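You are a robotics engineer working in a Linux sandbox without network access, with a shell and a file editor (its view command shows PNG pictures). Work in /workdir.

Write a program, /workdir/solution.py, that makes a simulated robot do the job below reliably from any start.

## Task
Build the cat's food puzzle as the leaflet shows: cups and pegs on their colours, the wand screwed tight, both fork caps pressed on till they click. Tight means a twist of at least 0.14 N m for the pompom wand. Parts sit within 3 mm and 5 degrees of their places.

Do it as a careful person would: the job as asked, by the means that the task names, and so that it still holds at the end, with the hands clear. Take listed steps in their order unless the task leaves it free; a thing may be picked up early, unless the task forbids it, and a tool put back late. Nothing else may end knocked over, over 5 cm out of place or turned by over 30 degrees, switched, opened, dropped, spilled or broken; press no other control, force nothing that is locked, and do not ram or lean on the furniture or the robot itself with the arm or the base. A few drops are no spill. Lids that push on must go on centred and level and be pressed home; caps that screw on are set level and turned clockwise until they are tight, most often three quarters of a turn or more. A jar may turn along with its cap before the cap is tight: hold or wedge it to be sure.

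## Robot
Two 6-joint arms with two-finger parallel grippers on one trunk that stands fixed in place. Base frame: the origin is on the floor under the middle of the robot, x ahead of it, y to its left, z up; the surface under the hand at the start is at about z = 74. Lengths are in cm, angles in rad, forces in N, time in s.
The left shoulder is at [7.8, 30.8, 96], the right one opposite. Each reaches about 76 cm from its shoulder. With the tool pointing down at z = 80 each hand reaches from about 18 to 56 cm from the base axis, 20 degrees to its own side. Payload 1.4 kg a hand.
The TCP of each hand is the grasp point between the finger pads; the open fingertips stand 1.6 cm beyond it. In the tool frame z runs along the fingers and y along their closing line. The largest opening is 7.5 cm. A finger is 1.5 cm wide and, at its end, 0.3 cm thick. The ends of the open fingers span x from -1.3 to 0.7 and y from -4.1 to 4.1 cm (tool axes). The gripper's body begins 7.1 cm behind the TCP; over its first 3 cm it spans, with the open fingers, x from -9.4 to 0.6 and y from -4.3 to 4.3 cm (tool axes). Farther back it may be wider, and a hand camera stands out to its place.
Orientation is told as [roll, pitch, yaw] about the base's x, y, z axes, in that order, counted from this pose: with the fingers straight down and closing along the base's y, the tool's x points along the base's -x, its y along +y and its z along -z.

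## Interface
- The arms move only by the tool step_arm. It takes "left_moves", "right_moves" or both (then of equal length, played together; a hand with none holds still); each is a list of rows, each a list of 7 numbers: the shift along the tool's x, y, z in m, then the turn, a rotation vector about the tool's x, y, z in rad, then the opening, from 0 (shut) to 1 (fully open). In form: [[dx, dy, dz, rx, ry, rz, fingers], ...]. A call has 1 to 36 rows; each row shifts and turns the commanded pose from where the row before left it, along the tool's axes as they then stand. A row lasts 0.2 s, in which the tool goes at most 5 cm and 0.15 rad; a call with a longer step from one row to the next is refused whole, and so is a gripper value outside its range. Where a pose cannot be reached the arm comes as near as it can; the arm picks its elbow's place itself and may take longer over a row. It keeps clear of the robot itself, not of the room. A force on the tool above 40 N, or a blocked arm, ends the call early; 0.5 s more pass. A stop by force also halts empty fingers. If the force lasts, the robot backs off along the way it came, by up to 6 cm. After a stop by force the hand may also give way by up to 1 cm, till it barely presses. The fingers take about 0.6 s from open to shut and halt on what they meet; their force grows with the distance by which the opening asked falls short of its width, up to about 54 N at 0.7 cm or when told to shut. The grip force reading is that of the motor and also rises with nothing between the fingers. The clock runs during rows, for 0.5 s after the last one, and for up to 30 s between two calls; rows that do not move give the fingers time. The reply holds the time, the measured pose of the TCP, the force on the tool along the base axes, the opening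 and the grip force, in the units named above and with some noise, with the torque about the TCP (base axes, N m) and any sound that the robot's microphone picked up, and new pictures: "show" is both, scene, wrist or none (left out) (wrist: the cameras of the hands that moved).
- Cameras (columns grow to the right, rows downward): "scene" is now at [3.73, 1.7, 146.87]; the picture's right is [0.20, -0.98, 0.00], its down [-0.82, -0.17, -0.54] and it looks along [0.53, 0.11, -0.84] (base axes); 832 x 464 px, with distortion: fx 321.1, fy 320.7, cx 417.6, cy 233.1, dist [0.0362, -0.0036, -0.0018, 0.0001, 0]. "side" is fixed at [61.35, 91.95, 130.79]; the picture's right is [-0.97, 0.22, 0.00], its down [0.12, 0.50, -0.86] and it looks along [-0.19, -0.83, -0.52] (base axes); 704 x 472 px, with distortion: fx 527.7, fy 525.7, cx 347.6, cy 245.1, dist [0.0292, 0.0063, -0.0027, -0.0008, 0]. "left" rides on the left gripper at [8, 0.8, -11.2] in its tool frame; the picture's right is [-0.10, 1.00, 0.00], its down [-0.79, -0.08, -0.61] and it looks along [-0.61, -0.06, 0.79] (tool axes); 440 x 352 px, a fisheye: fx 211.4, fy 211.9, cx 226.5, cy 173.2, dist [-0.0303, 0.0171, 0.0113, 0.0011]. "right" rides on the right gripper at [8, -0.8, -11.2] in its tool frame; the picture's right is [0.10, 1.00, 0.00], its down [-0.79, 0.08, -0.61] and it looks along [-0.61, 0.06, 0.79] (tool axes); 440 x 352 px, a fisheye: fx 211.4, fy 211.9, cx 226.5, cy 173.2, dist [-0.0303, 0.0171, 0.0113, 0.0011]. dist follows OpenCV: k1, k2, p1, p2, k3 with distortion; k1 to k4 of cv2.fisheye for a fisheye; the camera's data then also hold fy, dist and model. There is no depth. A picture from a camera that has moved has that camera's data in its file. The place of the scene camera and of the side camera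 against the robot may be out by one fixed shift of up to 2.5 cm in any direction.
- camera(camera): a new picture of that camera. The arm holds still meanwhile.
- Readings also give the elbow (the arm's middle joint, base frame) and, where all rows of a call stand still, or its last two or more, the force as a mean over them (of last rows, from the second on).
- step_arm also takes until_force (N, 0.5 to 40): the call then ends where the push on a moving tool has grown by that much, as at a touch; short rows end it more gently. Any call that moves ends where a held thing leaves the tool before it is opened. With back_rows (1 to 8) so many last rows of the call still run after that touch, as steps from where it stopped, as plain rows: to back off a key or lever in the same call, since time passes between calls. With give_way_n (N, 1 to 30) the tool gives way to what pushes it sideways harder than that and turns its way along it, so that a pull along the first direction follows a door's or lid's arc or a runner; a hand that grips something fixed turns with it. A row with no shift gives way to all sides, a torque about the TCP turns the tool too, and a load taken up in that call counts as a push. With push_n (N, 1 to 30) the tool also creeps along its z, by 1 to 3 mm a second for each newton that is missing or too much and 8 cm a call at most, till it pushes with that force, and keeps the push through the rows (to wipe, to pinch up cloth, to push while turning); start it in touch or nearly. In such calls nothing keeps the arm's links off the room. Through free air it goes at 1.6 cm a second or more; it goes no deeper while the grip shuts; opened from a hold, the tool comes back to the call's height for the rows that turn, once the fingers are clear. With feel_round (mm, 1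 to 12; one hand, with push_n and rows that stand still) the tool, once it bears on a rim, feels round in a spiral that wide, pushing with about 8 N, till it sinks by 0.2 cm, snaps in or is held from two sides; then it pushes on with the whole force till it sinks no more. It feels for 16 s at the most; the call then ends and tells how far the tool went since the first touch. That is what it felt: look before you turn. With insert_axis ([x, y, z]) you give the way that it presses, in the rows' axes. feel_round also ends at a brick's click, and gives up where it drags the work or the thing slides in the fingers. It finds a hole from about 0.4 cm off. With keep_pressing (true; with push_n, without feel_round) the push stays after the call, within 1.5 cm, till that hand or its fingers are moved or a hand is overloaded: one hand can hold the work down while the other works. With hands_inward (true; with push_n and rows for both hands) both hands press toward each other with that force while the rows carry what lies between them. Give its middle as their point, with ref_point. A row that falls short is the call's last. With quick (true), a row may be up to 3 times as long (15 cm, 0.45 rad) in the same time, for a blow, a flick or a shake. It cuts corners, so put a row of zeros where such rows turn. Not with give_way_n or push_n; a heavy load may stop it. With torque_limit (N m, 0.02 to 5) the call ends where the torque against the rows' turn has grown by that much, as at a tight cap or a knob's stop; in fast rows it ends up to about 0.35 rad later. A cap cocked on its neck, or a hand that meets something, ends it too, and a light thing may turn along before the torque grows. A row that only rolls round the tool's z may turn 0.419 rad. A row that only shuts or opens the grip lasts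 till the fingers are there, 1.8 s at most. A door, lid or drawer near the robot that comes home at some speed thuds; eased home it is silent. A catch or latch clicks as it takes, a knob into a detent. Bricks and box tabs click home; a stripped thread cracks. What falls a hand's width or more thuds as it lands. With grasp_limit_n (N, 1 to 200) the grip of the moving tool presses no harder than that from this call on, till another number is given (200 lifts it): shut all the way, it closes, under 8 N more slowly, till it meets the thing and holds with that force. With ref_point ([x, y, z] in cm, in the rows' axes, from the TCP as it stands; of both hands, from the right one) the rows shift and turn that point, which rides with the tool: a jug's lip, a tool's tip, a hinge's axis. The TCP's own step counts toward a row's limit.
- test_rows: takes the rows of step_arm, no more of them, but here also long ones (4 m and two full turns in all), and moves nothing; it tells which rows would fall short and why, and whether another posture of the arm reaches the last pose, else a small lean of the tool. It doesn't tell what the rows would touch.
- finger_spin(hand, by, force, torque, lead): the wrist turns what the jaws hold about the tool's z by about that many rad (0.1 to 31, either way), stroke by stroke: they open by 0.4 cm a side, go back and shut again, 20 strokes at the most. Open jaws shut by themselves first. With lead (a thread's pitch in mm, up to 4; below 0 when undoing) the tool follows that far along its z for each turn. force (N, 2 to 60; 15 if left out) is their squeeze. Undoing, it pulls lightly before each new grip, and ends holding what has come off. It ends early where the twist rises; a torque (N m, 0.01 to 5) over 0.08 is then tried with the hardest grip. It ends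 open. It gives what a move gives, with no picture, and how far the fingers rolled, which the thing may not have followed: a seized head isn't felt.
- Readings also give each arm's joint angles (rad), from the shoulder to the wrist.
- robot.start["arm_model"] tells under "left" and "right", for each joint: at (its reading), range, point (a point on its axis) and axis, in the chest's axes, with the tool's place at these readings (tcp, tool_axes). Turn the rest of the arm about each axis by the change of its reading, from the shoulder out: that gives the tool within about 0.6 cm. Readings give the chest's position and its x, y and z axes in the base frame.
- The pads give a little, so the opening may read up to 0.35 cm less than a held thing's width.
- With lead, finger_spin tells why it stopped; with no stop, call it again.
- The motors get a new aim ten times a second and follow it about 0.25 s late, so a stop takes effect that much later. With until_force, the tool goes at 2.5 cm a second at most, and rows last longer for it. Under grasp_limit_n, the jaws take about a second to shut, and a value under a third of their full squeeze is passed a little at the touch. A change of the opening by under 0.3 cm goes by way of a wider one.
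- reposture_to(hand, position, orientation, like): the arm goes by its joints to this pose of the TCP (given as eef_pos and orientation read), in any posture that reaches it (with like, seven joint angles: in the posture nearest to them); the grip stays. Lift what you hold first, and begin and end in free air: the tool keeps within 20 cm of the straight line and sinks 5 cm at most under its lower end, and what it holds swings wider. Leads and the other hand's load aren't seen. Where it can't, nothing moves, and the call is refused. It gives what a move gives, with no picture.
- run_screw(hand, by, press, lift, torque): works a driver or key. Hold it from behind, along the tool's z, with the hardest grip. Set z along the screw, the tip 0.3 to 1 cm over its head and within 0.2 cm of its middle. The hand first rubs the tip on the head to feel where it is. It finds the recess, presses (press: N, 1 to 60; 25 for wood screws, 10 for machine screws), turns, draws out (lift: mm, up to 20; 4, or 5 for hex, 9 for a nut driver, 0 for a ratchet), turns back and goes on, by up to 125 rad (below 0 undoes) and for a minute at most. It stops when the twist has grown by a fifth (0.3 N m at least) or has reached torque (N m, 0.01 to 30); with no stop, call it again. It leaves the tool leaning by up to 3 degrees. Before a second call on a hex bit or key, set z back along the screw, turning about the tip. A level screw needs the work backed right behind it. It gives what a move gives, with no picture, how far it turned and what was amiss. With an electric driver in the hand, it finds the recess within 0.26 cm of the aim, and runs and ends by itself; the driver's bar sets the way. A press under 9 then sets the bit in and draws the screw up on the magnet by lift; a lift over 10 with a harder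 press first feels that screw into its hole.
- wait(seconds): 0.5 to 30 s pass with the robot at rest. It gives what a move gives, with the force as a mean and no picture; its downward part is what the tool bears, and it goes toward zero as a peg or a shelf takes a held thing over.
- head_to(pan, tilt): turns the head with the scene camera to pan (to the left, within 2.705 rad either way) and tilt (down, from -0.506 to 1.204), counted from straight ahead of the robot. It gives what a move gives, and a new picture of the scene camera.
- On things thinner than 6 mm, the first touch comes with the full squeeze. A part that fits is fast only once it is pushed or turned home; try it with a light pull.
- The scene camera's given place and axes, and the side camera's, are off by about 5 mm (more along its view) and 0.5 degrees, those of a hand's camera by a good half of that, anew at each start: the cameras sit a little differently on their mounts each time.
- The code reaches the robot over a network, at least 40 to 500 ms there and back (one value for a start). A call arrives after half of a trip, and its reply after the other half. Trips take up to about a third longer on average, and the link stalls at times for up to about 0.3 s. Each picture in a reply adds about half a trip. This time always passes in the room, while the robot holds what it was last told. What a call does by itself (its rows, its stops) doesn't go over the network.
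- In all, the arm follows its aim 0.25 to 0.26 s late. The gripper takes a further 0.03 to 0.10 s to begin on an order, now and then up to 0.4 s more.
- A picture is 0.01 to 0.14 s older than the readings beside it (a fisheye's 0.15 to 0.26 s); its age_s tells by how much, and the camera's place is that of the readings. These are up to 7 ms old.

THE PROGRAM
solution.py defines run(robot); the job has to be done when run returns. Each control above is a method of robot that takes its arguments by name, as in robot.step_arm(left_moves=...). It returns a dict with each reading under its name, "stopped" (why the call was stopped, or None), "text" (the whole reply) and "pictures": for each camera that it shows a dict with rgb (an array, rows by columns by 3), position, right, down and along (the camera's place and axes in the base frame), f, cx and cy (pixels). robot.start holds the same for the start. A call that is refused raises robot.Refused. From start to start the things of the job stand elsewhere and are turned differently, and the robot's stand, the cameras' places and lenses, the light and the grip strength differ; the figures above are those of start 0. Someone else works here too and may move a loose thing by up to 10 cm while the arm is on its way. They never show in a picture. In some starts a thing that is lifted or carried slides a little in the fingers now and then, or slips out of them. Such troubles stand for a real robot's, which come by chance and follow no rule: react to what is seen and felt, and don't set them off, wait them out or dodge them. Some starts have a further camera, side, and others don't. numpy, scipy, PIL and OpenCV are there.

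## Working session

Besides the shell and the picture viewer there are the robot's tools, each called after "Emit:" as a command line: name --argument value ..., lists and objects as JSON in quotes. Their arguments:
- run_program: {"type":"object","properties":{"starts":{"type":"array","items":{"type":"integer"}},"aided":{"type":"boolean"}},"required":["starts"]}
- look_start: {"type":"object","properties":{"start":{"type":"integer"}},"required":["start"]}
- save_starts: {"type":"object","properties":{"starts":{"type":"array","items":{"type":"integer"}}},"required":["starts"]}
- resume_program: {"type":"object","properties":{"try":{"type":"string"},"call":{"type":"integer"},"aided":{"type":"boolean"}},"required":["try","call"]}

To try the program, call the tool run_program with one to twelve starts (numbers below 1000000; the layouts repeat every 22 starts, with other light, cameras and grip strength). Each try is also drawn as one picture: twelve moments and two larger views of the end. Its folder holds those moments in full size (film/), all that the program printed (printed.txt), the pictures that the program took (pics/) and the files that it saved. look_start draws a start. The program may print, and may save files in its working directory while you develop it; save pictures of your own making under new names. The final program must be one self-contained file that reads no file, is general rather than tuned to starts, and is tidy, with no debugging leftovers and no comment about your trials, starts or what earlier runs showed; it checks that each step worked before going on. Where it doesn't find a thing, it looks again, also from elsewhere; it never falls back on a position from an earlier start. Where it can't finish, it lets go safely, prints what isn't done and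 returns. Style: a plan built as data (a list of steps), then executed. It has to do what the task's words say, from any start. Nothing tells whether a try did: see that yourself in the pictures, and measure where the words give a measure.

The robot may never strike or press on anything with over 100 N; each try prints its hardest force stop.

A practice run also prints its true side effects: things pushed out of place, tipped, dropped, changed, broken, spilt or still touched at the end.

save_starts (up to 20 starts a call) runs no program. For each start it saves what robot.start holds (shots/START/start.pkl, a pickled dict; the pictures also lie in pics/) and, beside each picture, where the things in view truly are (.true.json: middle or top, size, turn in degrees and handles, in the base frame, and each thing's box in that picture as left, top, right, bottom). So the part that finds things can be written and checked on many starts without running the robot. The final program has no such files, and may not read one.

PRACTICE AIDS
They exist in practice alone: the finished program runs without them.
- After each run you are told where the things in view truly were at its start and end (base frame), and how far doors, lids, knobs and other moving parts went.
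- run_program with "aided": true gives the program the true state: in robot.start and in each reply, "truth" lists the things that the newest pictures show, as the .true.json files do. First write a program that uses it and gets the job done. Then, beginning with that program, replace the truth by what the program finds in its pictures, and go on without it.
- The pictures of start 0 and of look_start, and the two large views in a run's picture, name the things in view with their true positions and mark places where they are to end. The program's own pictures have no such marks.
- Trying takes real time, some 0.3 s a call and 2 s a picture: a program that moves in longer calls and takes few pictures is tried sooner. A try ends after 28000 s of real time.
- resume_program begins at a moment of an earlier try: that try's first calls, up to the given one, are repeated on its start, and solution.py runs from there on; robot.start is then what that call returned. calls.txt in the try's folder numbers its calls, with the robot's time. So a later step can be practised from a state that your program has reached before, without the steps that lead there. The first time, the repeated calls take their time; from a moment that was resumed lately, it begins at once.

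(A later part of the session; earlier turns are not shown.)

```bash
cd /workdir; cat src/g_arm.py; cat dev/hook.py
```

```text
# ----------------------------------------------------------------------------- arms

JOINT_PLAY = np.array([0.12, 0.05, 0.05, 0.06, 0.08, 0.08]) * DEG
STIFFNESS = np.array([200, 300, 200, 20, 15, 15]) * 100.0
SQUEEZE = {"cup": 28, "lid": 30, "drum": 35, "wand": 42}
FULL_SQUEEZE = 200


class Trouble(Exception):
    """A move did not go as it should."""


class Changed(Trouble):
    """Things are not as they were when the move was planned, but it is known how they are."""


def line_of(A, B, shift, turn):
    """Poses from A, which is left out, to B, in steps no longer than these."""
    twist = between(A, B)
    n = max(1, math.ceil(norm(twist[3:]) / shift), math.ceil(norm(twist[:3]) / turn))
    return [nudged(A, twist * (i + 1) / n) for i in range(n)]


def gripped(tool, T, across):
    """The pose that a part takes as the fingers shut on it: its direction across comes into their line, its middle between them."""
    tcp, closing, d = tool[:3, 3], tool[:3, 1], T[:3, :3] @ across
    pivot = tcp - d * ((tcp - T[:3, 3]) @ d)
    return shifted(turned(T, aligning(d, closing), pivot), closing * ((tcp - pivot) @ closing))


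class Arm:
    """One arm with its gripper and camera. Its methods take and give true poses; aim and told are in the robot's own terms.

    held is the part in the fingers, grip its pose in the tool's frame, planned the grip that its way was chosen for and across its direction
    from pad to pad; watched tells that the other hand's camera is on it. The arm is adrift while its aim is known only roughly."""

    def __init__(self, robot, world, side):
        self.robot, self.world, self.side = robot, world, side
        self.heard, self.bias, self.trail, self.adrift, self.partner = "", np.zeros(6), np.zeros(6), False, None
        self.note(robot.start)
        self.aim, self.opening = self.told, self.width
        self.held, self.grip, self.planned, self.across, self.watched = None, None, None, None, False
        self.camera = pose(rot(rotvec((inv(self.told) @ View(self.picture).given)[:3, :3])), LENS + (0, 0.8 * SIDE[side], 0))
        self.parking = pose(tool_axes(45 * DEG * SIDE[side]), (22, 50 * SIDE[side], 99))

    def note(self, reply):
        self.reply, self.picture = reply, (reply.get("pictures") or {}).get(self.side)
        self.told = pose(Rotation.from_euler("xyz", reply[self.side + "_orientation"]).as_matrix() @ DOWN, reply[self.side + "_eef_pos"])
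        self.q = np.delete(reply[self.side + "_joint angles"], 2)
        self.width = reply[self.side + "_grip_width"]
        self.force = np.array(reply.get(self.side + "_mean force", reply[self.side + "_force"]))
        self.torque = np.array(reply[self.side + "_wrist_torque"])
        self.heard += str(reply.get("heard") or "")

    def mount(self, x=None):
        return nudged(self.camera, self.world.errors(self.side, x)[10:])

    def tool(self, x=None):
        """Where the tool is, by the readings."""
        return forward(self.side, sagged(self.q, self.world.errors(self.side, x)))[0] @ inv(forward(self.side, self.q)[0]) @ self.told

    def where(self):
        """Where the tool is, by the readings and the last picture."""
        return nudged(self.tool(), self.bias)

    def load(self):
        return self.where() @ self.grip

    def target(self):
        """Where the tool is told to be."""
        return forward(self.side, sagged(joints(self.side, self.aim)[0], self.world.errors(self.side)))[0]

    def lag(self):
        return (self.target() - self.tool())[:3, 3]

    def order(self, T):
        q = true = joints(self.side, T)[0]
        for _ in range(3):
            q = q + true - sagged(q, self.world.errors(self.side))
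        return forward(self.side, np.clip(q, *JOINT_RANGE.T))[0]

    def room(self, T):
        return room(self.side, T, self.world.errors(self.side)[:6])

    def rows(self, aims):
        steps, fingers = [inv(a) @ b for a, b in zip(aims, aims[1:])], float(np.clip(self.opening / OPEN, 0, 1))
        return [[*(step[:3, 3] / 100).tolist(), *rotvec(step[:3, :3]).tolist(), fingers] for step in steps]

    def allowed(self, way):
        """Whether the robot itself finds a way clear."""
        aims = [self.aim] + [self.order(T) for T in way[::-1][::1 + len(way) // 36][::-1]]
        return "fall short" not in self.robot.test_rows(**{self.side + "_moves": self.rows(aims)})["text"]

    def move(self, *poses, opening=None, still=0, pace=3.5, look=False, **options):
        """Goes through the poses in straight lines, pace cm a row, then stands still. Returns whether it was stopped."""
        self.opening = self.opening if opening is None else opening
        start, aims = self.target(), [self.aim]
        for end in poses:
            for T in line_of(start, end, pace, pace / 30):
                aims += line_of(aims[-1], self.order(T), 4.8, 0.14)
            start = end
        aims += [aims[-1]] * (still + 2 * look)
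        rows, stopped = self.rows(aims), False
        for i in range(0, len(rows), 36):
            last = i + 36 >= len(rows)
            self.note(self.robot.step_arm(**{self.side + "_moves": rows[i:i + 36]}, show="wrist" if look and last else "none", **options))
            self.aim = aims[-1] if last else aims[i + 36]
            stopped = bool(self.reply["stopped"]) or "out of reach" in self.reply["text"]
            if stopped:
                self.aim, self.adrift = self.told, True
                break
        if self.held is not None and "left the tool" in self.reply["text"]:
            self.note(self.robot.step_arm(**{self.side + "_moves": self.rows([self.aim] * 6)}))
        if self.held is not None and self.opening == 0 and self.width < 0.25:
            part, self.held = self.held, None
            self.world.lose(part, self.tool() @ self.grip, fell=True)
            raise Trouble(f"the {part.kind} slipped out of the fingers")
        return stopped

    def settle(self, T, within=0.07):
        """Brings the tool, or the part that it holds, to a pose by the readings: soft joints stop a little short of their aim.

        Returns how far off it ends."""
        frame = np.eye(4) if self.held is None else self.grip
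        for _ in range(5):
            miss = between(self.where() @ frame, T)
            if norm(miss[3:5]) < within and abs(miss[5]) < 0.15 and norm(miss[:3]) < 1.0 * DEG:
                break
            aim = nudged(self.target() @ frame, miss * (1.0 if norm(miss[3:]) > 0.5 else 0.85))
            blocked = norm((aim - T)[:3, 3]) > (1.2 + self.adrift if norm(self.force) > 4.5 else 3.0)
            if blocked or self.move(aim @ inv(frame), pace=0.8):
                break
        self.trail = between(self.where(), self.target())
        return norm((self.where() @ frame - T)[:3, 3])

    def aim_to_push(self, T, force, point):
        """The aim that makes the tool push with a force at a point while it is held at the pose T: the joints give like springs."""
        q = joints(self.side, T)[0]
        torques = slopes(lambda q: forward(self.side, q)[0], q).T @ np.r_[np.cross(point - T[:3, 3], force), force]
        return nudged(forward(self.side, q + torques / STIFFNESS)[0], self.trail)

    def bear(self, *stages, **options):
        """Leads the held part through stages, each a pose of it, the force that it is to push with there and the point that pushes."""
        aims = [self.aim_to_push(T @ inv(self.grip), force, point) for T, force, point in stages]
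        if self.move(*aims, **{"pace": 0.45, **options}):
            raise Trouble(f"the hand with the {self.held.kind} was stopped")

    def ease(self):
        """Takes the strain off the arm, without moving the tool."""
        self.move(nudged(self.tool(), 0.15 * between(self.tool(), self.target())), pace=1.0)

    def resync(self):
        """In free air, sets the robot's aim anew."""
        self.aim = self.told
        if clearance(self.balls(self.target()), self.obstacles()) < 0.7:
            return
        try:
            self.note(self.robot.reposture_to(hand=self.side, position=self.aim[:3, 3].tolist(), like=list(self.reply[self.side + "_joint angles"]),
                                              orientation=Rotation.from_matrix(self.aim[:3, :3] @ DOWN).as_euler("xyz").tolist()))
            self.adrift = False
        except self.robot.Refused:
            pass

    def body(self):
        return whole_arm(self.side, self.where(), self.width)

    def show_load(self):
        if self.held is not None:
            self.held.put(self.load())

    def look(self, base=None, search=False):
        """The hand camera's picture at this place, with its pose fitted to the board and the holder, and the tool's pose by it.

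        A base that is named must show where it is thought to be, or near by."""
        if self.picture is None:
            self.move(look=True)
        world, view, self.picture = self.world, View(self.picture), None
        J = slopes(lambda q: forward(self.side, q)[0] @ self.camera, self.q) * JOINT_PLAY
        bent = 1 + max(0.0, norm(self.force) - 3)
        wobble = J @ J.T + np.diag([5e-4 * bent] * 3 + [0.03 * bent] * 3) ** 2
        ahead = apply(self.tool(), (-3, 0, 4))
        anchors = sorted(world.bases, key=lambda t: (t is not base, t.shape.distance(apply(inv(t.T), ahead))))
        self.bias, view.hands, findings = np.zeros(6), gripper(self.tool(), self.width) + self.partner.body(), []
        self.show_load()
        self.partner.show_load()
        for play, slack in ((1, 0.02), (6, 0.15), (6, 0.8), (6, 2.5))[:2 if base is None else 4]:
            findings.append(world.weigh(view, lambda x: self.tool(x) @ self.mount(x), wobble * play**2, anchors, search or play > 1, slack))
            if findings[-1].share > 0.6 or findings[0].shown < 25:
                break
        best = max(enumerate(findings), key=lambda entry: entry[1].share - 0.06 * entry[0])[1]
        if not world.adopt(view, best) and base is not None and best.shown >= 25:
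            raise Trouble(f"the {base.kind} is not where it was")
        view.good, view.tool = best.good, view.T @ inv(self.mount())
        self.bias, view.hands = between(self.tool(), view.tool), gripper(view.tool, self.width) + self.partner.body()
        self.show_load()
        return view

    def both_views(self, base, search=False):
        """The hand's own picture, and the other hand's if that one watches and can tell where it is."""
        try:
            side_view = self.partner.look(base, search) if self.watched else None
        except Trouble:
            self.watched = False
        if not self.watched:
            return [self.look(base, search)]
        base = base or self.world.board
        local = inv(base.T) @ side_view.T
        own = self.look(search=search)
        side_view.T, side_view.hands = base.T @ local, gripper(side_view.tool, self.partner.width) + self.body()
        return [own, side_view]

    def look_at_fingers(self):
        """Learns from the open fingers how the camera sits on the hand."""
        view, tool = View(self.picture), self.tool()
        view.hands = gripper(tool, self.width, vague=False)
        world, wobble = self.world, np.diag([2e-4] * 3 + [0.01] * 3) ** 2
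        world.adopt(view, world.weigh(view, lambda x: tool @ self.mount(x), wobble, view.hands[:2], True))

    def look_at_load(self, views, may_slide=True):
        """Measures how the held part sits in the fingers. It may have slid between the pads."""
        part, tool, things, found = self.held, views[0].tool, self.world.things(), []
        R, tcp, rolls = tool[:3, :3], tool[:3, 3], part.kind == "wand"
        expected = tool @ self.grip if rolls else gripped(tool, tool @ self.grip, self.across)
        for slid, shift, turn in ((False, 0.08 * len(views), 0.03), (True, 0.5, 0.2))[:1 + may_slide]:
            part.T, firm = expected, turn / 2 if rolls else 0.006
            spread = block_diag(R * (firm, turn, firm), R * (shift, 0.04, shift))
            twist = spread @ seek([outline(view, part, things) for view in views], tcp, spread, 1500 if slid else 200)[0]
            part.T = shifted(turned(part.T, twist[:3], tcp), twist[3:])
            spread = pivoted(spread, part.T[:3, 3] - tcp)
            if part.kind == "drum":
                spread = np.c_[spread, np.r_[0.1 * part.T[:3, 0], 0, 0, 0]]
            fit(views, part, things, spread, (3, 2.5, 2))
            good, shown = support(views, part, things)
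            if not slid or good > 10:
                found.append((good - 0.3 * shown - slid * (4 + 0.12 * shown / len(views) ** 2), part.T))
        part.T = max(found, key=lambda entry: entry[0])[1]
        self.grip = inv(tool) @ part.T

    def check_grip(self, turn=6 * DEG):
        slide = between(self.planned, self.grip)
        if norm(slide[3:]) > 0.7 or norm(slide[:3]) > turn:
            raise Changed(f"the {self.held.kind} slid in the fingers")

    def balls(self, T, loaded=True, spread=0.0):
        balls = [placed(hand_balls(self.side, round(max(self.opening, self.width + spread), 1)), T), arm_balls(self.side, T)]
        if loaded and self.held is not None:
            corners = self.held.shape.corners[::1 + len(self.held.shape.corners) // 50]
            balls.append(np.c_[apply(T @ self.grip, corners), np.full(len(corners), 0.3)])
        return np.vstack(balls)

    def obstacles(self):
        return self.world.obstacles(without=[self.held])

    def way_up(self, T, level):
        """Poses from T up to a level: straight up while the arm can, then from the shoulder."""
        way = [T]
        while T[2, 3] < level - 0.1 and len(way) < 30:
            above = raised(T, min(2.0, level - T[2, 3]))
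            T = above if self.room(above) > min(0.2, self.room(T)) else forward(self.side, joints(self.side, T)[0] - (0, 0.035, 0, 0, 0, 0))[0]
            way.append(T)
        return way

    def rise(self, h, **options):
        """Goes up by h; the other arm makes room if it is in the way. Returns whether it was stopped."""
        level, options = self.target()[2, 3] + h, {"pace": 1.0, **options}
        stopped = self.move(*self.way_up(self.target(), level)[1:], **options)
        if stopped and "other arm" in self.reply["text"]:
            self.partner.park()
            stopped = self.move(*self.way_up(self.target(), level)[1:], **options)
        return stopped

    def gap_to(self, body, way):
        return min(clearance(self.balls(T), body, 4.0, 0) for T in way)

    def ways_to(self, T, body):
        """Ways up, across and down to a pose that are clear of all things and of the other arm's body, low and roomy ones first."""
        start, things, cramped = self.target(), self.obstacles(), []
        allowance = max(0.0, 1.0 - self.gap_to(body, [start, T]))
        for swing, level in itertools.product((0, 0.35) if body else (0,), min(start[2, 3], T[2, 3]) + np.arange(0, 31, 3)):
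            up, down = self.way_up(start, level), self.way_up(T, level)
            a, b = joints(self.side, up[-1])[0], joints(self.side, down[-1])[0]
            a_out, b_out = (np.r_[min(q[0], max(a[0], b[0]) - swing), q[1:]] if swing else q for q in (a, b))
            across = [forward(self.side, q)[0] for p, r in ((a, a_out), (a_out, b_out), (b_out, b))
                      for q in np.linspace(p, r, 1 + int(abs(r - p).max() / 0.035))[1:]] or [down[-1]]
            way = up[1:] + across[1::2][:-1] + down[::-1]
            gap = min(clearance(self.balls(P), things) for P in across)
            if body and gap > 0.5:
                gap = min(gap, self.gap_to(body, way) + allowance + 1.3)
            if gap > 2.2:
                yield way
            elif gap > 0.5:
                cramped.append((gap, way))
        yield from (way for _, way in sorted(cramped, key=lambda entry: -entry[0]))

    def travel(self, T, **options):
        """Goes to a pose. If the other arm is in the way, it makes room, unless it holds something."""
        if self.adrift or norm(self.lag()) > 1.2:
            self.resync()
        stays = self.partner.held is not None or T is self.parking
        for way in itertools.islice(self.ways_to(T, self.partner.body() if stays else []), 4):
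            if not stays and self.gap_to(self.partner.body(), way + [raised(T, -5)]) < 2:
                self.partner.park()
            if self.gap_to(self.partner.body() + [TRUNK], way) > 2.5 or self.allowed(way):
                self.bias, things = np.zeros(6), self.obstacles()
                near = list(itertools.takewhile(lambda P: clearance(self.balls(P, False), things) < 0.8, [self.target()] + way[:-1]))
                if near and self.move(*way[:len(near)], pace=1.5) or self.move(*way[len(near):], **options):
                    raise Trouble("the arm was stopped on its way")
                return self.show_load()
        raise Trouble("there is no clear way for the arm")

    def park(self, first=True):
        """Takes an empty hand out of the way. If the other is in its way, that one goes first."""
        self.partner.watched = False
        if self.held is None and norm((self.tool() - self.parking)[:3, 3]) > 6:
            try:
                self.travel(self.parking)
            except Trouble:
                if not first:
                    raise
                self.partner.park(False)
                self.travel(self.parking)

    def viewpoints(self, points, along, body=(), later=()):
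        """Poses from which the camera sees the points past all things and the other arm's body, best along a direction, with their costs.

        They also leave room for that body where it will be later."""
        middle, here = np.mean(points, 0), self.target()
        poses = at(*middle) @ watching_poses()
        if self.opening == WATCHING and in_sight(apply(inv(here), [middle]))[0]:
            poses = np.r_[[here], poses]
        poses = poses[self.room(poses) > 1.2]
        hand, things = hand_balls(self.side, WATCHING), self.obstacles() + [*body, *later]
        poses = poses[least_gaps(np.r_[hand[::40], hand[-12::2]], poses, things, TABLE + 3) > 1.5]
        eyes, screens = (poses @ (*LENS, 1))[:, :3], [*self.world.things(without=[self.partner.held]), *body, TRUNK]
        hidden = np.mean([cast(p, unit(eyes - p), screens, 0.2)[0] < np.linalg.norm(eyes - p, axis=1) for p in points], 0)
        stays = np.linalg.norm(poses - here, axis=(1, 2)) < 1e-6
        costs = np.linalg.norm(eyes - middle, axis=1) + 30 * (1 - abs(unit(eyes - middle) @ along)) + 25 * hidden - 5 * stays
        costs += 4 * np.exp(-self.room(poses) / 3)
        for i in np.argsort(costs):
            if hidden[i] < 0.7 and clearance(np.r_[placed(hand, poses[i]), arm_balls(self.side, poses[i])], things) > 1.5:
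                yield costs[i], poses[i]

    def ask_to_watch(self, *poses):
        """Has the other hand watch the held part at some poses from the side: the hand's own camera can't tell near from far."""
        witness, corners = self.partner, self.held.shape.corners
        points = apply(poses[0], corners[np.random.default_rng(0).permutation(len(corners))[:10]])
        tools = [raised(T @ inv(self.grip), lift) for T in poses for lift in (-1, 5)]
        body, self.watched = whole_arm(self.side, poses[0] @ inv(self.grip), self.width), False
        later = [t for T in tools for t in whole_arm(self.side, T, self.width + LET_GO)]
        for _, place in itertools.islice(witness.viewpoints(points, unit(tools[0][:3, 1] * (1, 1, 0)), body, later), 5):
            with contextlib.suppress(Trouble):
                if norm(between(witness.target(), place)) > 0.01:
                    witness.travel(place, opening=WATCHING, look=True)
                self.watched = self.gap_to(witness.body(), tools) > 2 or self.allowed([P for T in tools for P in line_of(self.target(), T, 4, 0.12)[-1:]])
                if self.watched:
                    return
        witness.park()


# ======== DEV HOOK
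import pickle,time,base64,zlib,traceback,os,io
np.set_printoptions(precision=2,suppress=True,linewidth=200)
G_=globals(); ST={'n':0,'t':0,'depth':0,'cpu':time.process_time(),'wall':time.time()}; BLOB=None; ONLY=None; CAP=4800
ROBOT=[*FINGERS.values(),*KNUCKLES.values(),PALM,WRIST,LIMB]
def say(*a):
    with open('say.txt','a') as f: print('%4d %4.0fs'%(ST['n'],ST['t']),' '*ST['depth'],*a,file=f)
def tw(t): return '[%s]d [%s]mm'%(' '.join('%.1f'%x for x in t[:3]/DEG),' '.join('%.1f'%x for x in t[3:]*10))
def ps(T): return 'None' if T is None else '(%.1f %.1f %.1f y%.0f l%.0f)'%(*T[:3,3],heading(T)/DEG,math.acos(np.clip(T[2,2],-1,1))/DEG)
class Spy:
    def __init__(s,robot): s.r=robot; s.start=robot.start; s.Refused=robot.Refused
    def __getattr__(s,name):
        def call(**kw):
            if time.time()-ST['wall']>CAP: raise TimeoutError('wall cap')
            try: r=getattr(s.r,name)(**kw)
            except s.Refused as e: say('REFUSED',name,e); raise
            ST['n']+=1; ST['t']=r.get('time_s',ST['t'])
            odd=[l for l in r.get('text','').split('\n') if l and not any(k in l for k in ('time_s','_eef_pos','_orientation','_force:','mean force','_wrist_torque','_grip_width','_joint angles','_elbow','joints allow','chest ','head pan','stops so far','every row is'))]
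            if odd: say('~',name,*[o[:230] for o in odd])
            return r
        return call
def draw(view,things,centre,r=70,scale=3,among=None):
    im=cv2.resize(view.rgb,None,fx=scale,fy=scale,interpolation=cv2.INTER_CUBIC)
    for t in things:
        if t.T is None: continue
        l=match(outline(view,t,among or things),2)
        if not len(l.points): continue
        for p,o in zip(view.project(apply(t.T,l.points)),l.agreeing()): cv2.circle(im,(int(round(((p[0]+.5)*scale-.5)*8)),int(round(((p[1]+.5)*scale-.5)*8))),8,(0,255,0) if o else (255,0,255),-1,cv2.LINE_AA,3)
    if r:
        im=cv2.copyMakeBorder(im,900,900,900,900,0); x,y=(np.clip(view.project(centre),0,view.size)*scale+900).astype(int); im=im[y-r*scale:y+r*scale,x-r*scale:x+r*scale]
    return np.ascontiguousarray(im[::-1,::-1] if view.fisheye else im)
def overlay(views,things,centre,name,r=70,scale=3):
    name='%04d_%s'%(ST['n'],name.replace(' ','_'))
    im=np.hstack([draw(v,things,centre,r,scale,ST['cell'].world.things()) for v in views])
    cv2.putText(im,name,(3,14),0,0.5,(255,255,0)); os.makedirs('o',exist_ok=True); cv2.imwrite('o/%s.jpg'%name,im[...,::-1])
def status(arm,tag=''):
    r=arm.reply; s=arm.side
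    say(tag,'lag',arm.lag()*10,'F',r[s+'_force'],'Tq',r[s+'_wrist_torque'],'w',arm.width,r[s+'_finger_force'],'STOP' if r['stopped'] else '')
def consts():
    C={('c',k):v for k,v in G_.items() if isinstance(v,type) and k in('Cell','World','Arm','Thing','Seat','Leg','Grasp','Place','Hook','Meeting')}
    C.update({('s',k):v for k,v in SHAPES.items()}); C.update({('g',k,i):g for k,v in GRASPS.items() for i,g in enumerate(v)})
    C.update({('r',k,i):g for k,v in RESCUES.items() for i,g in enumerate(v)})
    C.update({('p',i,j):p for i,s in enumerate(PLAN) for j,p in enumerate(s.places)}); return C
def dump(cell,name):
    C={id(v):k for k,v in consts().items()}; C[id(cell.robot)]=('robot',)
    for a in cell.arms.values(): C[id(a.reply)]=('reply',)
    for a in cell.arms.values():
        if a.picture is not None: C[id(a.picture)]=('none',)
    class P(pickle.Pickler):
        def persistent_id(s,o): return C.get(id(o))
    os.makedirs(name,exist_ok=True)
    with open(name+'/%04d.pkl'%ST['n'],'wb') as f: P(f).dump((ST['n'],cell))
def restore(robot,blob):
    C=consts(); C['robot',]=robot; C['reply',]=robot.start; C['none',]=None
    class U(pickle.Unpickler):
        def persistent_load(s,k): return C.get(k)
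    ST['n'],cell=U(io.BytesIO(blob)).load(); return cell
def trace(name,before=None,after=None,owner=None):
    f=G_[name] if owner is None else getattr(owner,name)
    def g(*a,**k):
        if before: 
            m=before(*a,**k)
            if m is not None: say(name,m)
        ST['depth']+=1
        try: r=f(*a,**k)
        finally: ST['depth']-=1
        if after:
            m=after(r,*a,**k)
            if m is not None: say('=',name,m)
        return r
    if owner is None:
        G_[name]=g
        for s in PLAN:
            if s.fasten is f: s.fasten=g
    else: setattr(owner,name,g)
def gname(g): 
    k,i=next(((k,v.index(g)) for k,v in [*GRASPS.items(),*RESCUES.items()] if g in v),(0,-1)); return 'g%d t%.0f w%.1f'%(i,math.acos(-g.G[2,2])/DEG,g.width)
def sname(s): return 'SHED' if s is None else '%s%s'%('table' if s.carrier is None else s.carrier.kind,ps(s.local))
def layout(w): return '\n'.join('      %s %s %s %s'%(t.kind,t.colour,ps(t.T),'F' if t.fitted else '' if t.carrier is None else t.carrier.kind) for t in [w.board,w.holder,w.leaflet]+w.parts)
```

```bash
cd /workdir; grep -n "FEET\|Hook" src/* dev/traces.py dev/fake.py | cut -c1-150; for d in runs/041_*; do echo $d $(grep -a END $d/say.txt | cut -c1-120) $(ls $d/pics 2>/dev/null | wc -l); done; cat dev/ed.py; cat dev/traces.py | cut -c1-220
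```

```text
src/f_plan.py:190:FEET = {"fork": (0.5, 1.8), "fence": (0.3, 4.2), "cap": (0.56, 1.87), "cup": 2.05, "lid": 1.75, "short peg": 0.46, "tall peg": 0.46}
src/f_plan.py:194:class Hook:
src/f_plan.py:205:        half, d = np.r_[np.broadcast_to(FEET[kind], 2), 1], np.r_[direction, 0.0]
src/f_plan.py:207:        return Hook(half * d, np.cross(UP, lean * np.minimum(0.22 / half, 11 * DEG) * d), pull, np.minimum(0.7 * half, 0.4) * pull)
src/h_cell.py:174:        for part in [p for p in world.parts if p.fitted and p.kind in FEET]:
src/i_skills.py:273:    if arm.held.kind in FEET and within(-0.5, 0.1):
src/i_skills.py:292:                press_home(arm, seat.T @ turn, 6.0 if kind in FEET else 2.5)
src/i_skills.py:385:    return [Hook.of("cap", (outward, end)) for end in (-1, 1)]
src/i_skills.py:389:    """Hooks the cap over the fork, brings both upright and presses until it clicks."""
runs/041_start110 763 2032s END cpu 488 wall 3607 0
runs/041_start111 740 2140s END cpu 411 wall 3593 0
runs/041_start112 771 1809s END cpu 401 wall 3304 0
runs/041_start113 706 1859s END cpu 412 wall 3264 0
runs/041_start114 766 2176s END cpu 548 wall 3909 0
runs/041_start115 835 2135s END cpu 429 wall 3643 0
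runs/041_start116 757 1845s END cpu 380 wall 3254 0
runs/041_start117 755 1822s END cpu 440 wall 3377 0
runs/041_start118 719 2061s END cpu 392 wall 3252 0
runs/041_start119 1373 2855s END cpu 713 wall 5025 0
runs/041_start120 753 2075s END cpu 494 wall 3569 0
runs/041_start121 708 2034s END cpu 595 wall 3605 0
def sub(p,a,b,n=1):
    p=next(__import__('glob').iglob('/workdir/src/%s_*.py'%p)) if len(p)==1 else p
    s=open(p).read(); assert s.count(a)>=1,(p,a); assert n==0 or s.count(a)==n,(p,a,s.count(a)); open(p,'w').write(s.replace(a,b))
def span(p,a,b,new):
    p=next(__import__('glob').iglob('/workdir/src/%s_*.py'%p)) if len(p)==1 else p
    s=open(p).read(); i=s.index(a); j=len(s) if b is None else s.index(b,i+1); open(p,'w').write(s[:i]+new+s[j:])
def _nc(cell,*a): dump(cell,'st'); ST['c0']=time.process_time()
trace('next_carry',_nc,lambda r,cell,*a:'none' if r[2] is None else '%s %s at %s %s %s -> %s (%.0fs cpu; total cpu %.0f wall %.0f)'%(r[1].colour,r[1].kind,ps(r[1].T),r[2].side,gname(r[2].grasp)+' HANDED'*r[2].handed,snam
trace('carry_out',lambda c,s:'======== '+s.name)
trace('bring_board_near',lambda c:dump(c,'st'))
trace('best_drag',None,lambda r,w,j,s:'stay' if r is None else '%s %s %s'%(r[0],tw(between(r[2][0],r[2][-1])),[t.kind for t in in_the_way(w,r[2])]))
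trace('drag_board',None,lambda r,c,s,p,way:'miss '+tw(between(way[-1],c.world.board.T)))
MAXT=40
def _rec(c,t,*a):
    ST['tr']=ST.get('tr',0)+1
    if ST['tr']>MAXT: raise TimeoutError('too many troubles')
    return '!!!! %s: %s'%(type(t).__name__,t)
trace('recover',_rec)
_print=print
def print(*a,**k):
    if a and a[0]=='trouble:': say('print',*a)
    else: _print(*a,**k)
trace('find_base',None,lambda r,v,b,p:'%s %.2f %s'%(b.kind,r[0],ps(r[1])))
trace('find_standing',None,lambda r,v,p,*a,**k:'%s %s %.2f %s'%(p.colour,p.kind,r[0],ps(r[1])))
def _fm(r,c,v,w): overlay([v],c.world.things(),None,'head',0,2); return '\n'+layout(c.world)
trace('find_missing',None,_fm,Cell)
trace('search',lambda c,p,v,e:p.kind,lambda r,c,p,v,e:ps(p.T),Cell)
trace('examine',lambda c,p,pt:str(pt),lambda r,*a:'%.2f %s'%(r[0],ps(r[1])),Cell)
def _ff0(vs,pts,p,th): keep(vs,'ff'); pickle.dump((pts,ST['cell'].world.parts.index(p)),open('lk/%04d.ff'%ST['n'],'wb')); ST['c1']=time.process_time()
def _ff(r,vs,pts,p,th): overlay(vs,[Thing(p.kind,p.shape,p.colour,r[1])],pts[-1],'fallen_'+p.kind); return 'cpu %.0f'%(time.process_time()-ST['c1'])
trace('find_fallen',_ff0,_ff)
trace('hand_over',lambda w,g,s:g.side,lambda r,w,g,s:status(g.partner,'handed'))
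trace('best_meeting',None,lambda r,w,p,s,h,se:None if len(h)>1 else '%.1f %s'%(r[0],r[2] and ps(r[2].T)+gname(r[2].grasp)))
trace('shed',lambda *a:'')
trace('inspect',lambda c:'',None,Cell)
def _look(v,a,base=None,search=False): return '%s good %d bias %s'%(a.side[0],v.good,tw(a.bias))
trace('look',None,_look,Arm)
_vi=View.__init__
def _vi2(s,*a,**k): _vi(s,*a,**k); ST['view']=s
View.__init__=_vi2
_lk=Arm.look
def _lk2(a,*x,**k):
    try: return _lk(a,*x,**k)
    except Trouble as t:
        say('LOOKFAIL',a.side,t); v=ST['view']; keep([v],'fail'); overlay([v],a.world.bases,None,'lookfail',0,2); raise
Arm.look=_lk2
def keep(vs,tag):
    dump(ST['cell'],'lk'); import copy; out=[]
    for v in vs:
        v=copy.copy(v); v.image=v.tones=None; v.hands=[(h.T,[i for i,s in enumerate(ROBOT) if s is h.shape][0]) for h in v.hands]; out.append(v.__dict__)
    pickle.dump(out,open('lk/%04d.views'%ST['n'],'wb'))
def _lal(r,a,vs,**k): overlay(vs,[a.held]+a.world.bases,a.held.middle,'load_'+a.held.kind,70); return '%s moved %s'%(' '.join('%.0f/%d'%support([v],a.held,a.world.things()) for v in vs),tw(between(vs[0].tool@ST['grip'],v
trace('look_at_load',lambda a,vs,**k:(ST.update(grip=a.grip),keep(vs,'load'))[0],_lal,Arm)
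def _sp0(w,v,p): ST['was']=p.T; keep([v],'spot')
def _sp(r,w,v,p): overlay([v],[p],p.middle,'spot_'+p.kind); return '%.2f moved %s'%(shown_well([v],p,w.things()),tw(between(ST['was'],p.T)))
trace('spot',_sp0,_sp)
def _aw(r,a,pts,*x):
    if not a.watched: return 'NONE'
    s=pts[:3,3]-apply(a.partner.where(),LENS); return 'far %.0f along %.2f cpu %.1f'%(norm(s),abs(unit(s)@a.where()[:3,1]),time.process_time()-ST['c1'])
trace('ask_to_watch',lambda *a:ST.update(c1=time.process_time()),_aw,Arm)
trace('pick',lambda c,p,l:p.kind,lambda r,c,p,l:status(c.arms[l.side],'picked'))
trace('reach_in',None,lambda r,a,T,h:'miss %s'%tw(between(T,a.where())))
trace('hover',None,lambda r,a,*x:_rel(a))
def _rel(a):
    s,t=ST.get('seat',(None,None))
    if s is None or a.held is None: return ''
    m=between(s.T@t,a.load()); R=s.T[:3,:3]; return tw(np.r_[R.T@m[:3],R.T@m[3:]])
def _seat(a,s,t,*x):
    ST['seat']=(s,t); T=s.T@t@inv(a.grip); v=s.T[:3,:3].T@(T@a.camera)[:3,2]
    return 'tilt %.0f view %.2f %.2f room %.1f gap %.1f'%(math.acos(-T[2,2])/DEG,v[0],v[1],a.room(T),clearance(a.balls(T,False),a.obstacles()))
trace('bear',None,lambda r,a,*x,**k:status(a,'bear '+_rel(a)),Arm)
trace('hook_in',lambda a,s,t,h:'pull %s'%h.pull[:2])
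for _n in('sink_straight','rub_in','feel_in'): trace(_n,None,lambda r,a,*x:'%s F%.0f'%(_rel(a),a.force[2]))
trace('sits_home',None,lambda r,a,*x:'%s %s'%(r,_rel(a)))
trace('find_mouth',None,lambda r,*a:ps(r))
def _st(r,w,vs,p): keep(vs,'left'); overlay(vs,[p],p.middle,'left_'+p.kind); s,T=best_pose(vs,p,w.things(),[p.T],np.diag([.04,.04,.04,.2,.2,.2]),300); return '%s %.2f off %s'%(r,s,'' if T is None else tw(between(p.T,T)))
trace('still_there',None,_st)
trace('tighten',lambda a,f,i:'idle %.2f'%i,lambda r,*a:r)
for _n in('press_in','clip_on','set_down'): trace(_n,lambda *a,**k:(ST.update(fresh=True),_seat(*a))[1])
for _n in('screw_on','let_go'): trace(_n,lambda *a,**k:'')
def _mv(r,a,*p,**k):
    if k.get('pace') in(0.27,0.5): status(a,'dn '+_rel(a))
    elif VERBOSE or 'torque_limit' in k or k.get('opening')==0 or k.get('still')==3 and 'grasp_limit_n' in k: status(a,'mv')
VERBOSE=False
def _se0(a,T,*x): ST['se']=[]
def _se(r,a,T,*x):
    if r>0.35: return 'off %.2f room %.1f '%(r,a.room(a.target()))+' '.join(ST['se'])
trace('settle',_se0,_se,Arm)
_note=Arm.note
def _nt(a,r):
    _note(a,r)
    if 'se' in ST and len(ST['se'])<6 and hasattr(a,'aim'): ST['se'].append('| %s F%s'%(((a.aim-a.told)[:3,3]*10).round(),a.force.round()))
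Arm.note=_nt
trace('move',None,_mv,Arm)
_run=run
def run(robot):
    robot=Spy(robot); made=[]
    if BLOB:
        cell=restore(robot,base64.b64decode(BLOB)); G_['Cell'].__new__=lambda *a:cell; Cell.__init__=lambda *a:None; Cell.survey=lambda s:None
        if any(p.fitted for p in cell.world.parts): G_['bring_board_near']=lambda c:None
    init=Cell.__init__
    def spy_init(s,r): init(s,r); made.append(s); ST['cell']=s
    Cell.__init__=spy_init
    if ONLY: 
        co=carry_out; G_['carry_out']=lambda c,s:co(c,s) if s.name in ONLY else None
    try: _run(robot)
    except Exception: say(traceback.format_exc()); print(traceback.format_exc()[-130:])
    say('END cpu %.0f wall %.0f\n'%(time.process_time()-ST['cpu'],time.time()-ST['wall'])+layout(made[0].world)); dump(made[0],'st')
```

```bash
cd /workdir; cat dev/lib.py; W=200 ./sk 041_start119 | grep -a -n -i -E "fork" | head -20
```

```text
import os,sys; os.environ["OMP_NUM_THREADS"]=os.environ["OPENBLAS_NUM_THREADS"]="1"; sys.path.insert(0,"/workdir")
import glob,json
exec(''.join(open(f).read() for f in sorted(glob.glob('/workdir/src/[a-j]_*.py'))))
exec(open('/workdir/dev/hook.py').read())
def say(*a): print(*a)
class Fake:
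    start=None; Refused=KeyError
def state(f):
    c=restore(Fake(),open(f,'rb').read()); ST['cell']=c
    for a in c.arms.values(): a.picture=None; a.watched=getattr(a,'watched',False); a.parking=pose(tool_axes(45*DEG*SIDE[a.side]),(22,50*SIDE[a.side],99)); a.partner=c.arms['left' if a.side=='right' else 'right']
    return c
def views(f):
    out=[]
    for d in pickle.load(open(f[:-4]+'.views','rb')):
        v=View.__new__(View); v.__dict__=d; v.image=v.rgb.astype(np.float32); v.tones=tone(cv2.GaussianBlur(v.image,(0,0),0.9)).astype(np.float32)
        v.hands=[Thing('robot',ROBOT[i],'robot',T,True) for T,i in v.hands]; out.append(v)
    return out
def picture(f):
    j=json.load(open(f[:-4]+'.json')); j['rgb']=cv2.imread(f)[...,::-1].copy(); return View(j)
def tile(ims,cols,f='/workdir/v/a.png'):
    h=max(i.shape[0] for i in ims); w=max(i.shape[1] for i in ims)
    ims=[cv2.copyMakeBorder(i,0,h-i.shape[0],0,w-i.shape[1],0) for i in ims]
    while len(ims)%cols: ims.append(ims[0]*0)
    cv2.imwrite(f,np.vstack([np.hstack(ims[i:i+cols]) for i in range(0,len(ims),cols)])[...,::-1])
1: 22 = examine 0.71 (33.0 -29.8 74.8 y-16 l90); 22 = best_drag left [0.0 0.0 22.3]d [-74.7 -12.9 0.0]mm []; 48 = drag_board miss [0.0 0.0 -1.1]d [-2.9 2.3 0.0]mm; 48 = best_drag stay; 48 wand r g2 t20 w2.7>board 1.6 0.2 ; 128 ~ step_arm stopped in row 24 (right hand): the held thing left the tool; the commanded pose is now the measured one; 139 ~ step_arm stopped in row 17 (right hand): the held thing left the tool; the commanded pose is now the measured one; 150 ~ step_arm stopped in row 21 (right hand): the held thing left the tool; the commanded pose is now the measured one; 161 ~ step_arm stopped in row 17 (right hand): the held thing left the tool; the commanded pose is now the measured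 one; 172 ~ step_arm stopped in row 17 (right hand): the held thing left the tool; the commanded pose is now the measured one; 183 ~ step_arm stopped in row 20 (right hand): the held thing left the tool; the commanded pose is now the measured one; 194 ~ step_arm stopped in row 15 (right hand): the held thing left the tool; the commanded pose is now the measured one; 205 ~ step_arm stopped in row 18 (right hand): the held thing left the tool; the commanded pose is now the measured one; 222 fork r g14 t10 w3.6>board -2.6 5.0 ; 250 fork r g16 t30 w3.6>board -13.6 5.0 ; 251 Trouble: the fork is not where it was; 256 = examine 0.52 (38.8 -31.3 75.6 y75); 256 fork r g17 t37 w3.6>board -13.6 5.0 ; 257 Trouble: the fork is not where it was; 261 = examine 0.53 (38.8 -31.3 75.6 y75); 261 fork r g18 t44 w3.6>board -13.6 5.0 ; 262 Trouble: the fork is not where it was; 266 = examine 0.56 (39.1 -31.6 81.4 y-102 l180); 266 fork l180 r g15 t135 w3.6 HANDED>board -13.6 5.0 ; 274 hand_over right; 310 drum l g2 t15 w4.9>board -8.1 5.0 ; 476 Trouble: the drum does not go into its place; 490 drum l g3 t30 w4.9>board -8.1 5.0 ; 548 ~ step_arm the left tool went since the first touch: [0.07 0.1 -0.69] stopped in row 3 (left hand): it sank and bears again or is held from two sides; the commanded pose is now the measured one; 739 ~ step_arm the left tool went since the first touch: [0.19 -0.12 -0.56] stopped in row 3 (left hand): it sank and bears again or is held from two sides; the commanded pose is now the measured one; 757 drum l g1 t0 w4.9>board -8.1 5.0 ; 817 ~ step_arm the left tool went since the first touch: [0.11 -0.06 -0.6]; 889 ~ step_arm the left tool went since the first touch: [-0.41 -0.25 -0.71]; 916 drum l g1 t0 w4.9>board -8.1 5.0 ;1028 Trouble: the drum does not go into its place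;1043 drum l g3 t30 w4.9>board -8.1 5.0 ;1151 Trouble: the drum does not go into its place;1166 drum l g9 t15 w4.9>board -8.1 5.0 ;1359 drum l g0 t15 w4.9>board -8.1 5.0 ;1360 Trouble: the drum is not where it was;1365 = examine 0.50 (34.8 41.8 76.1 y-149);1372 = examine 0.52 (34.5 41.2 76.1 y-150);1372 drum l g9 t15 w4.9>board -8.1 5.0 ;1373 END cpu 713 wall 5025;
```

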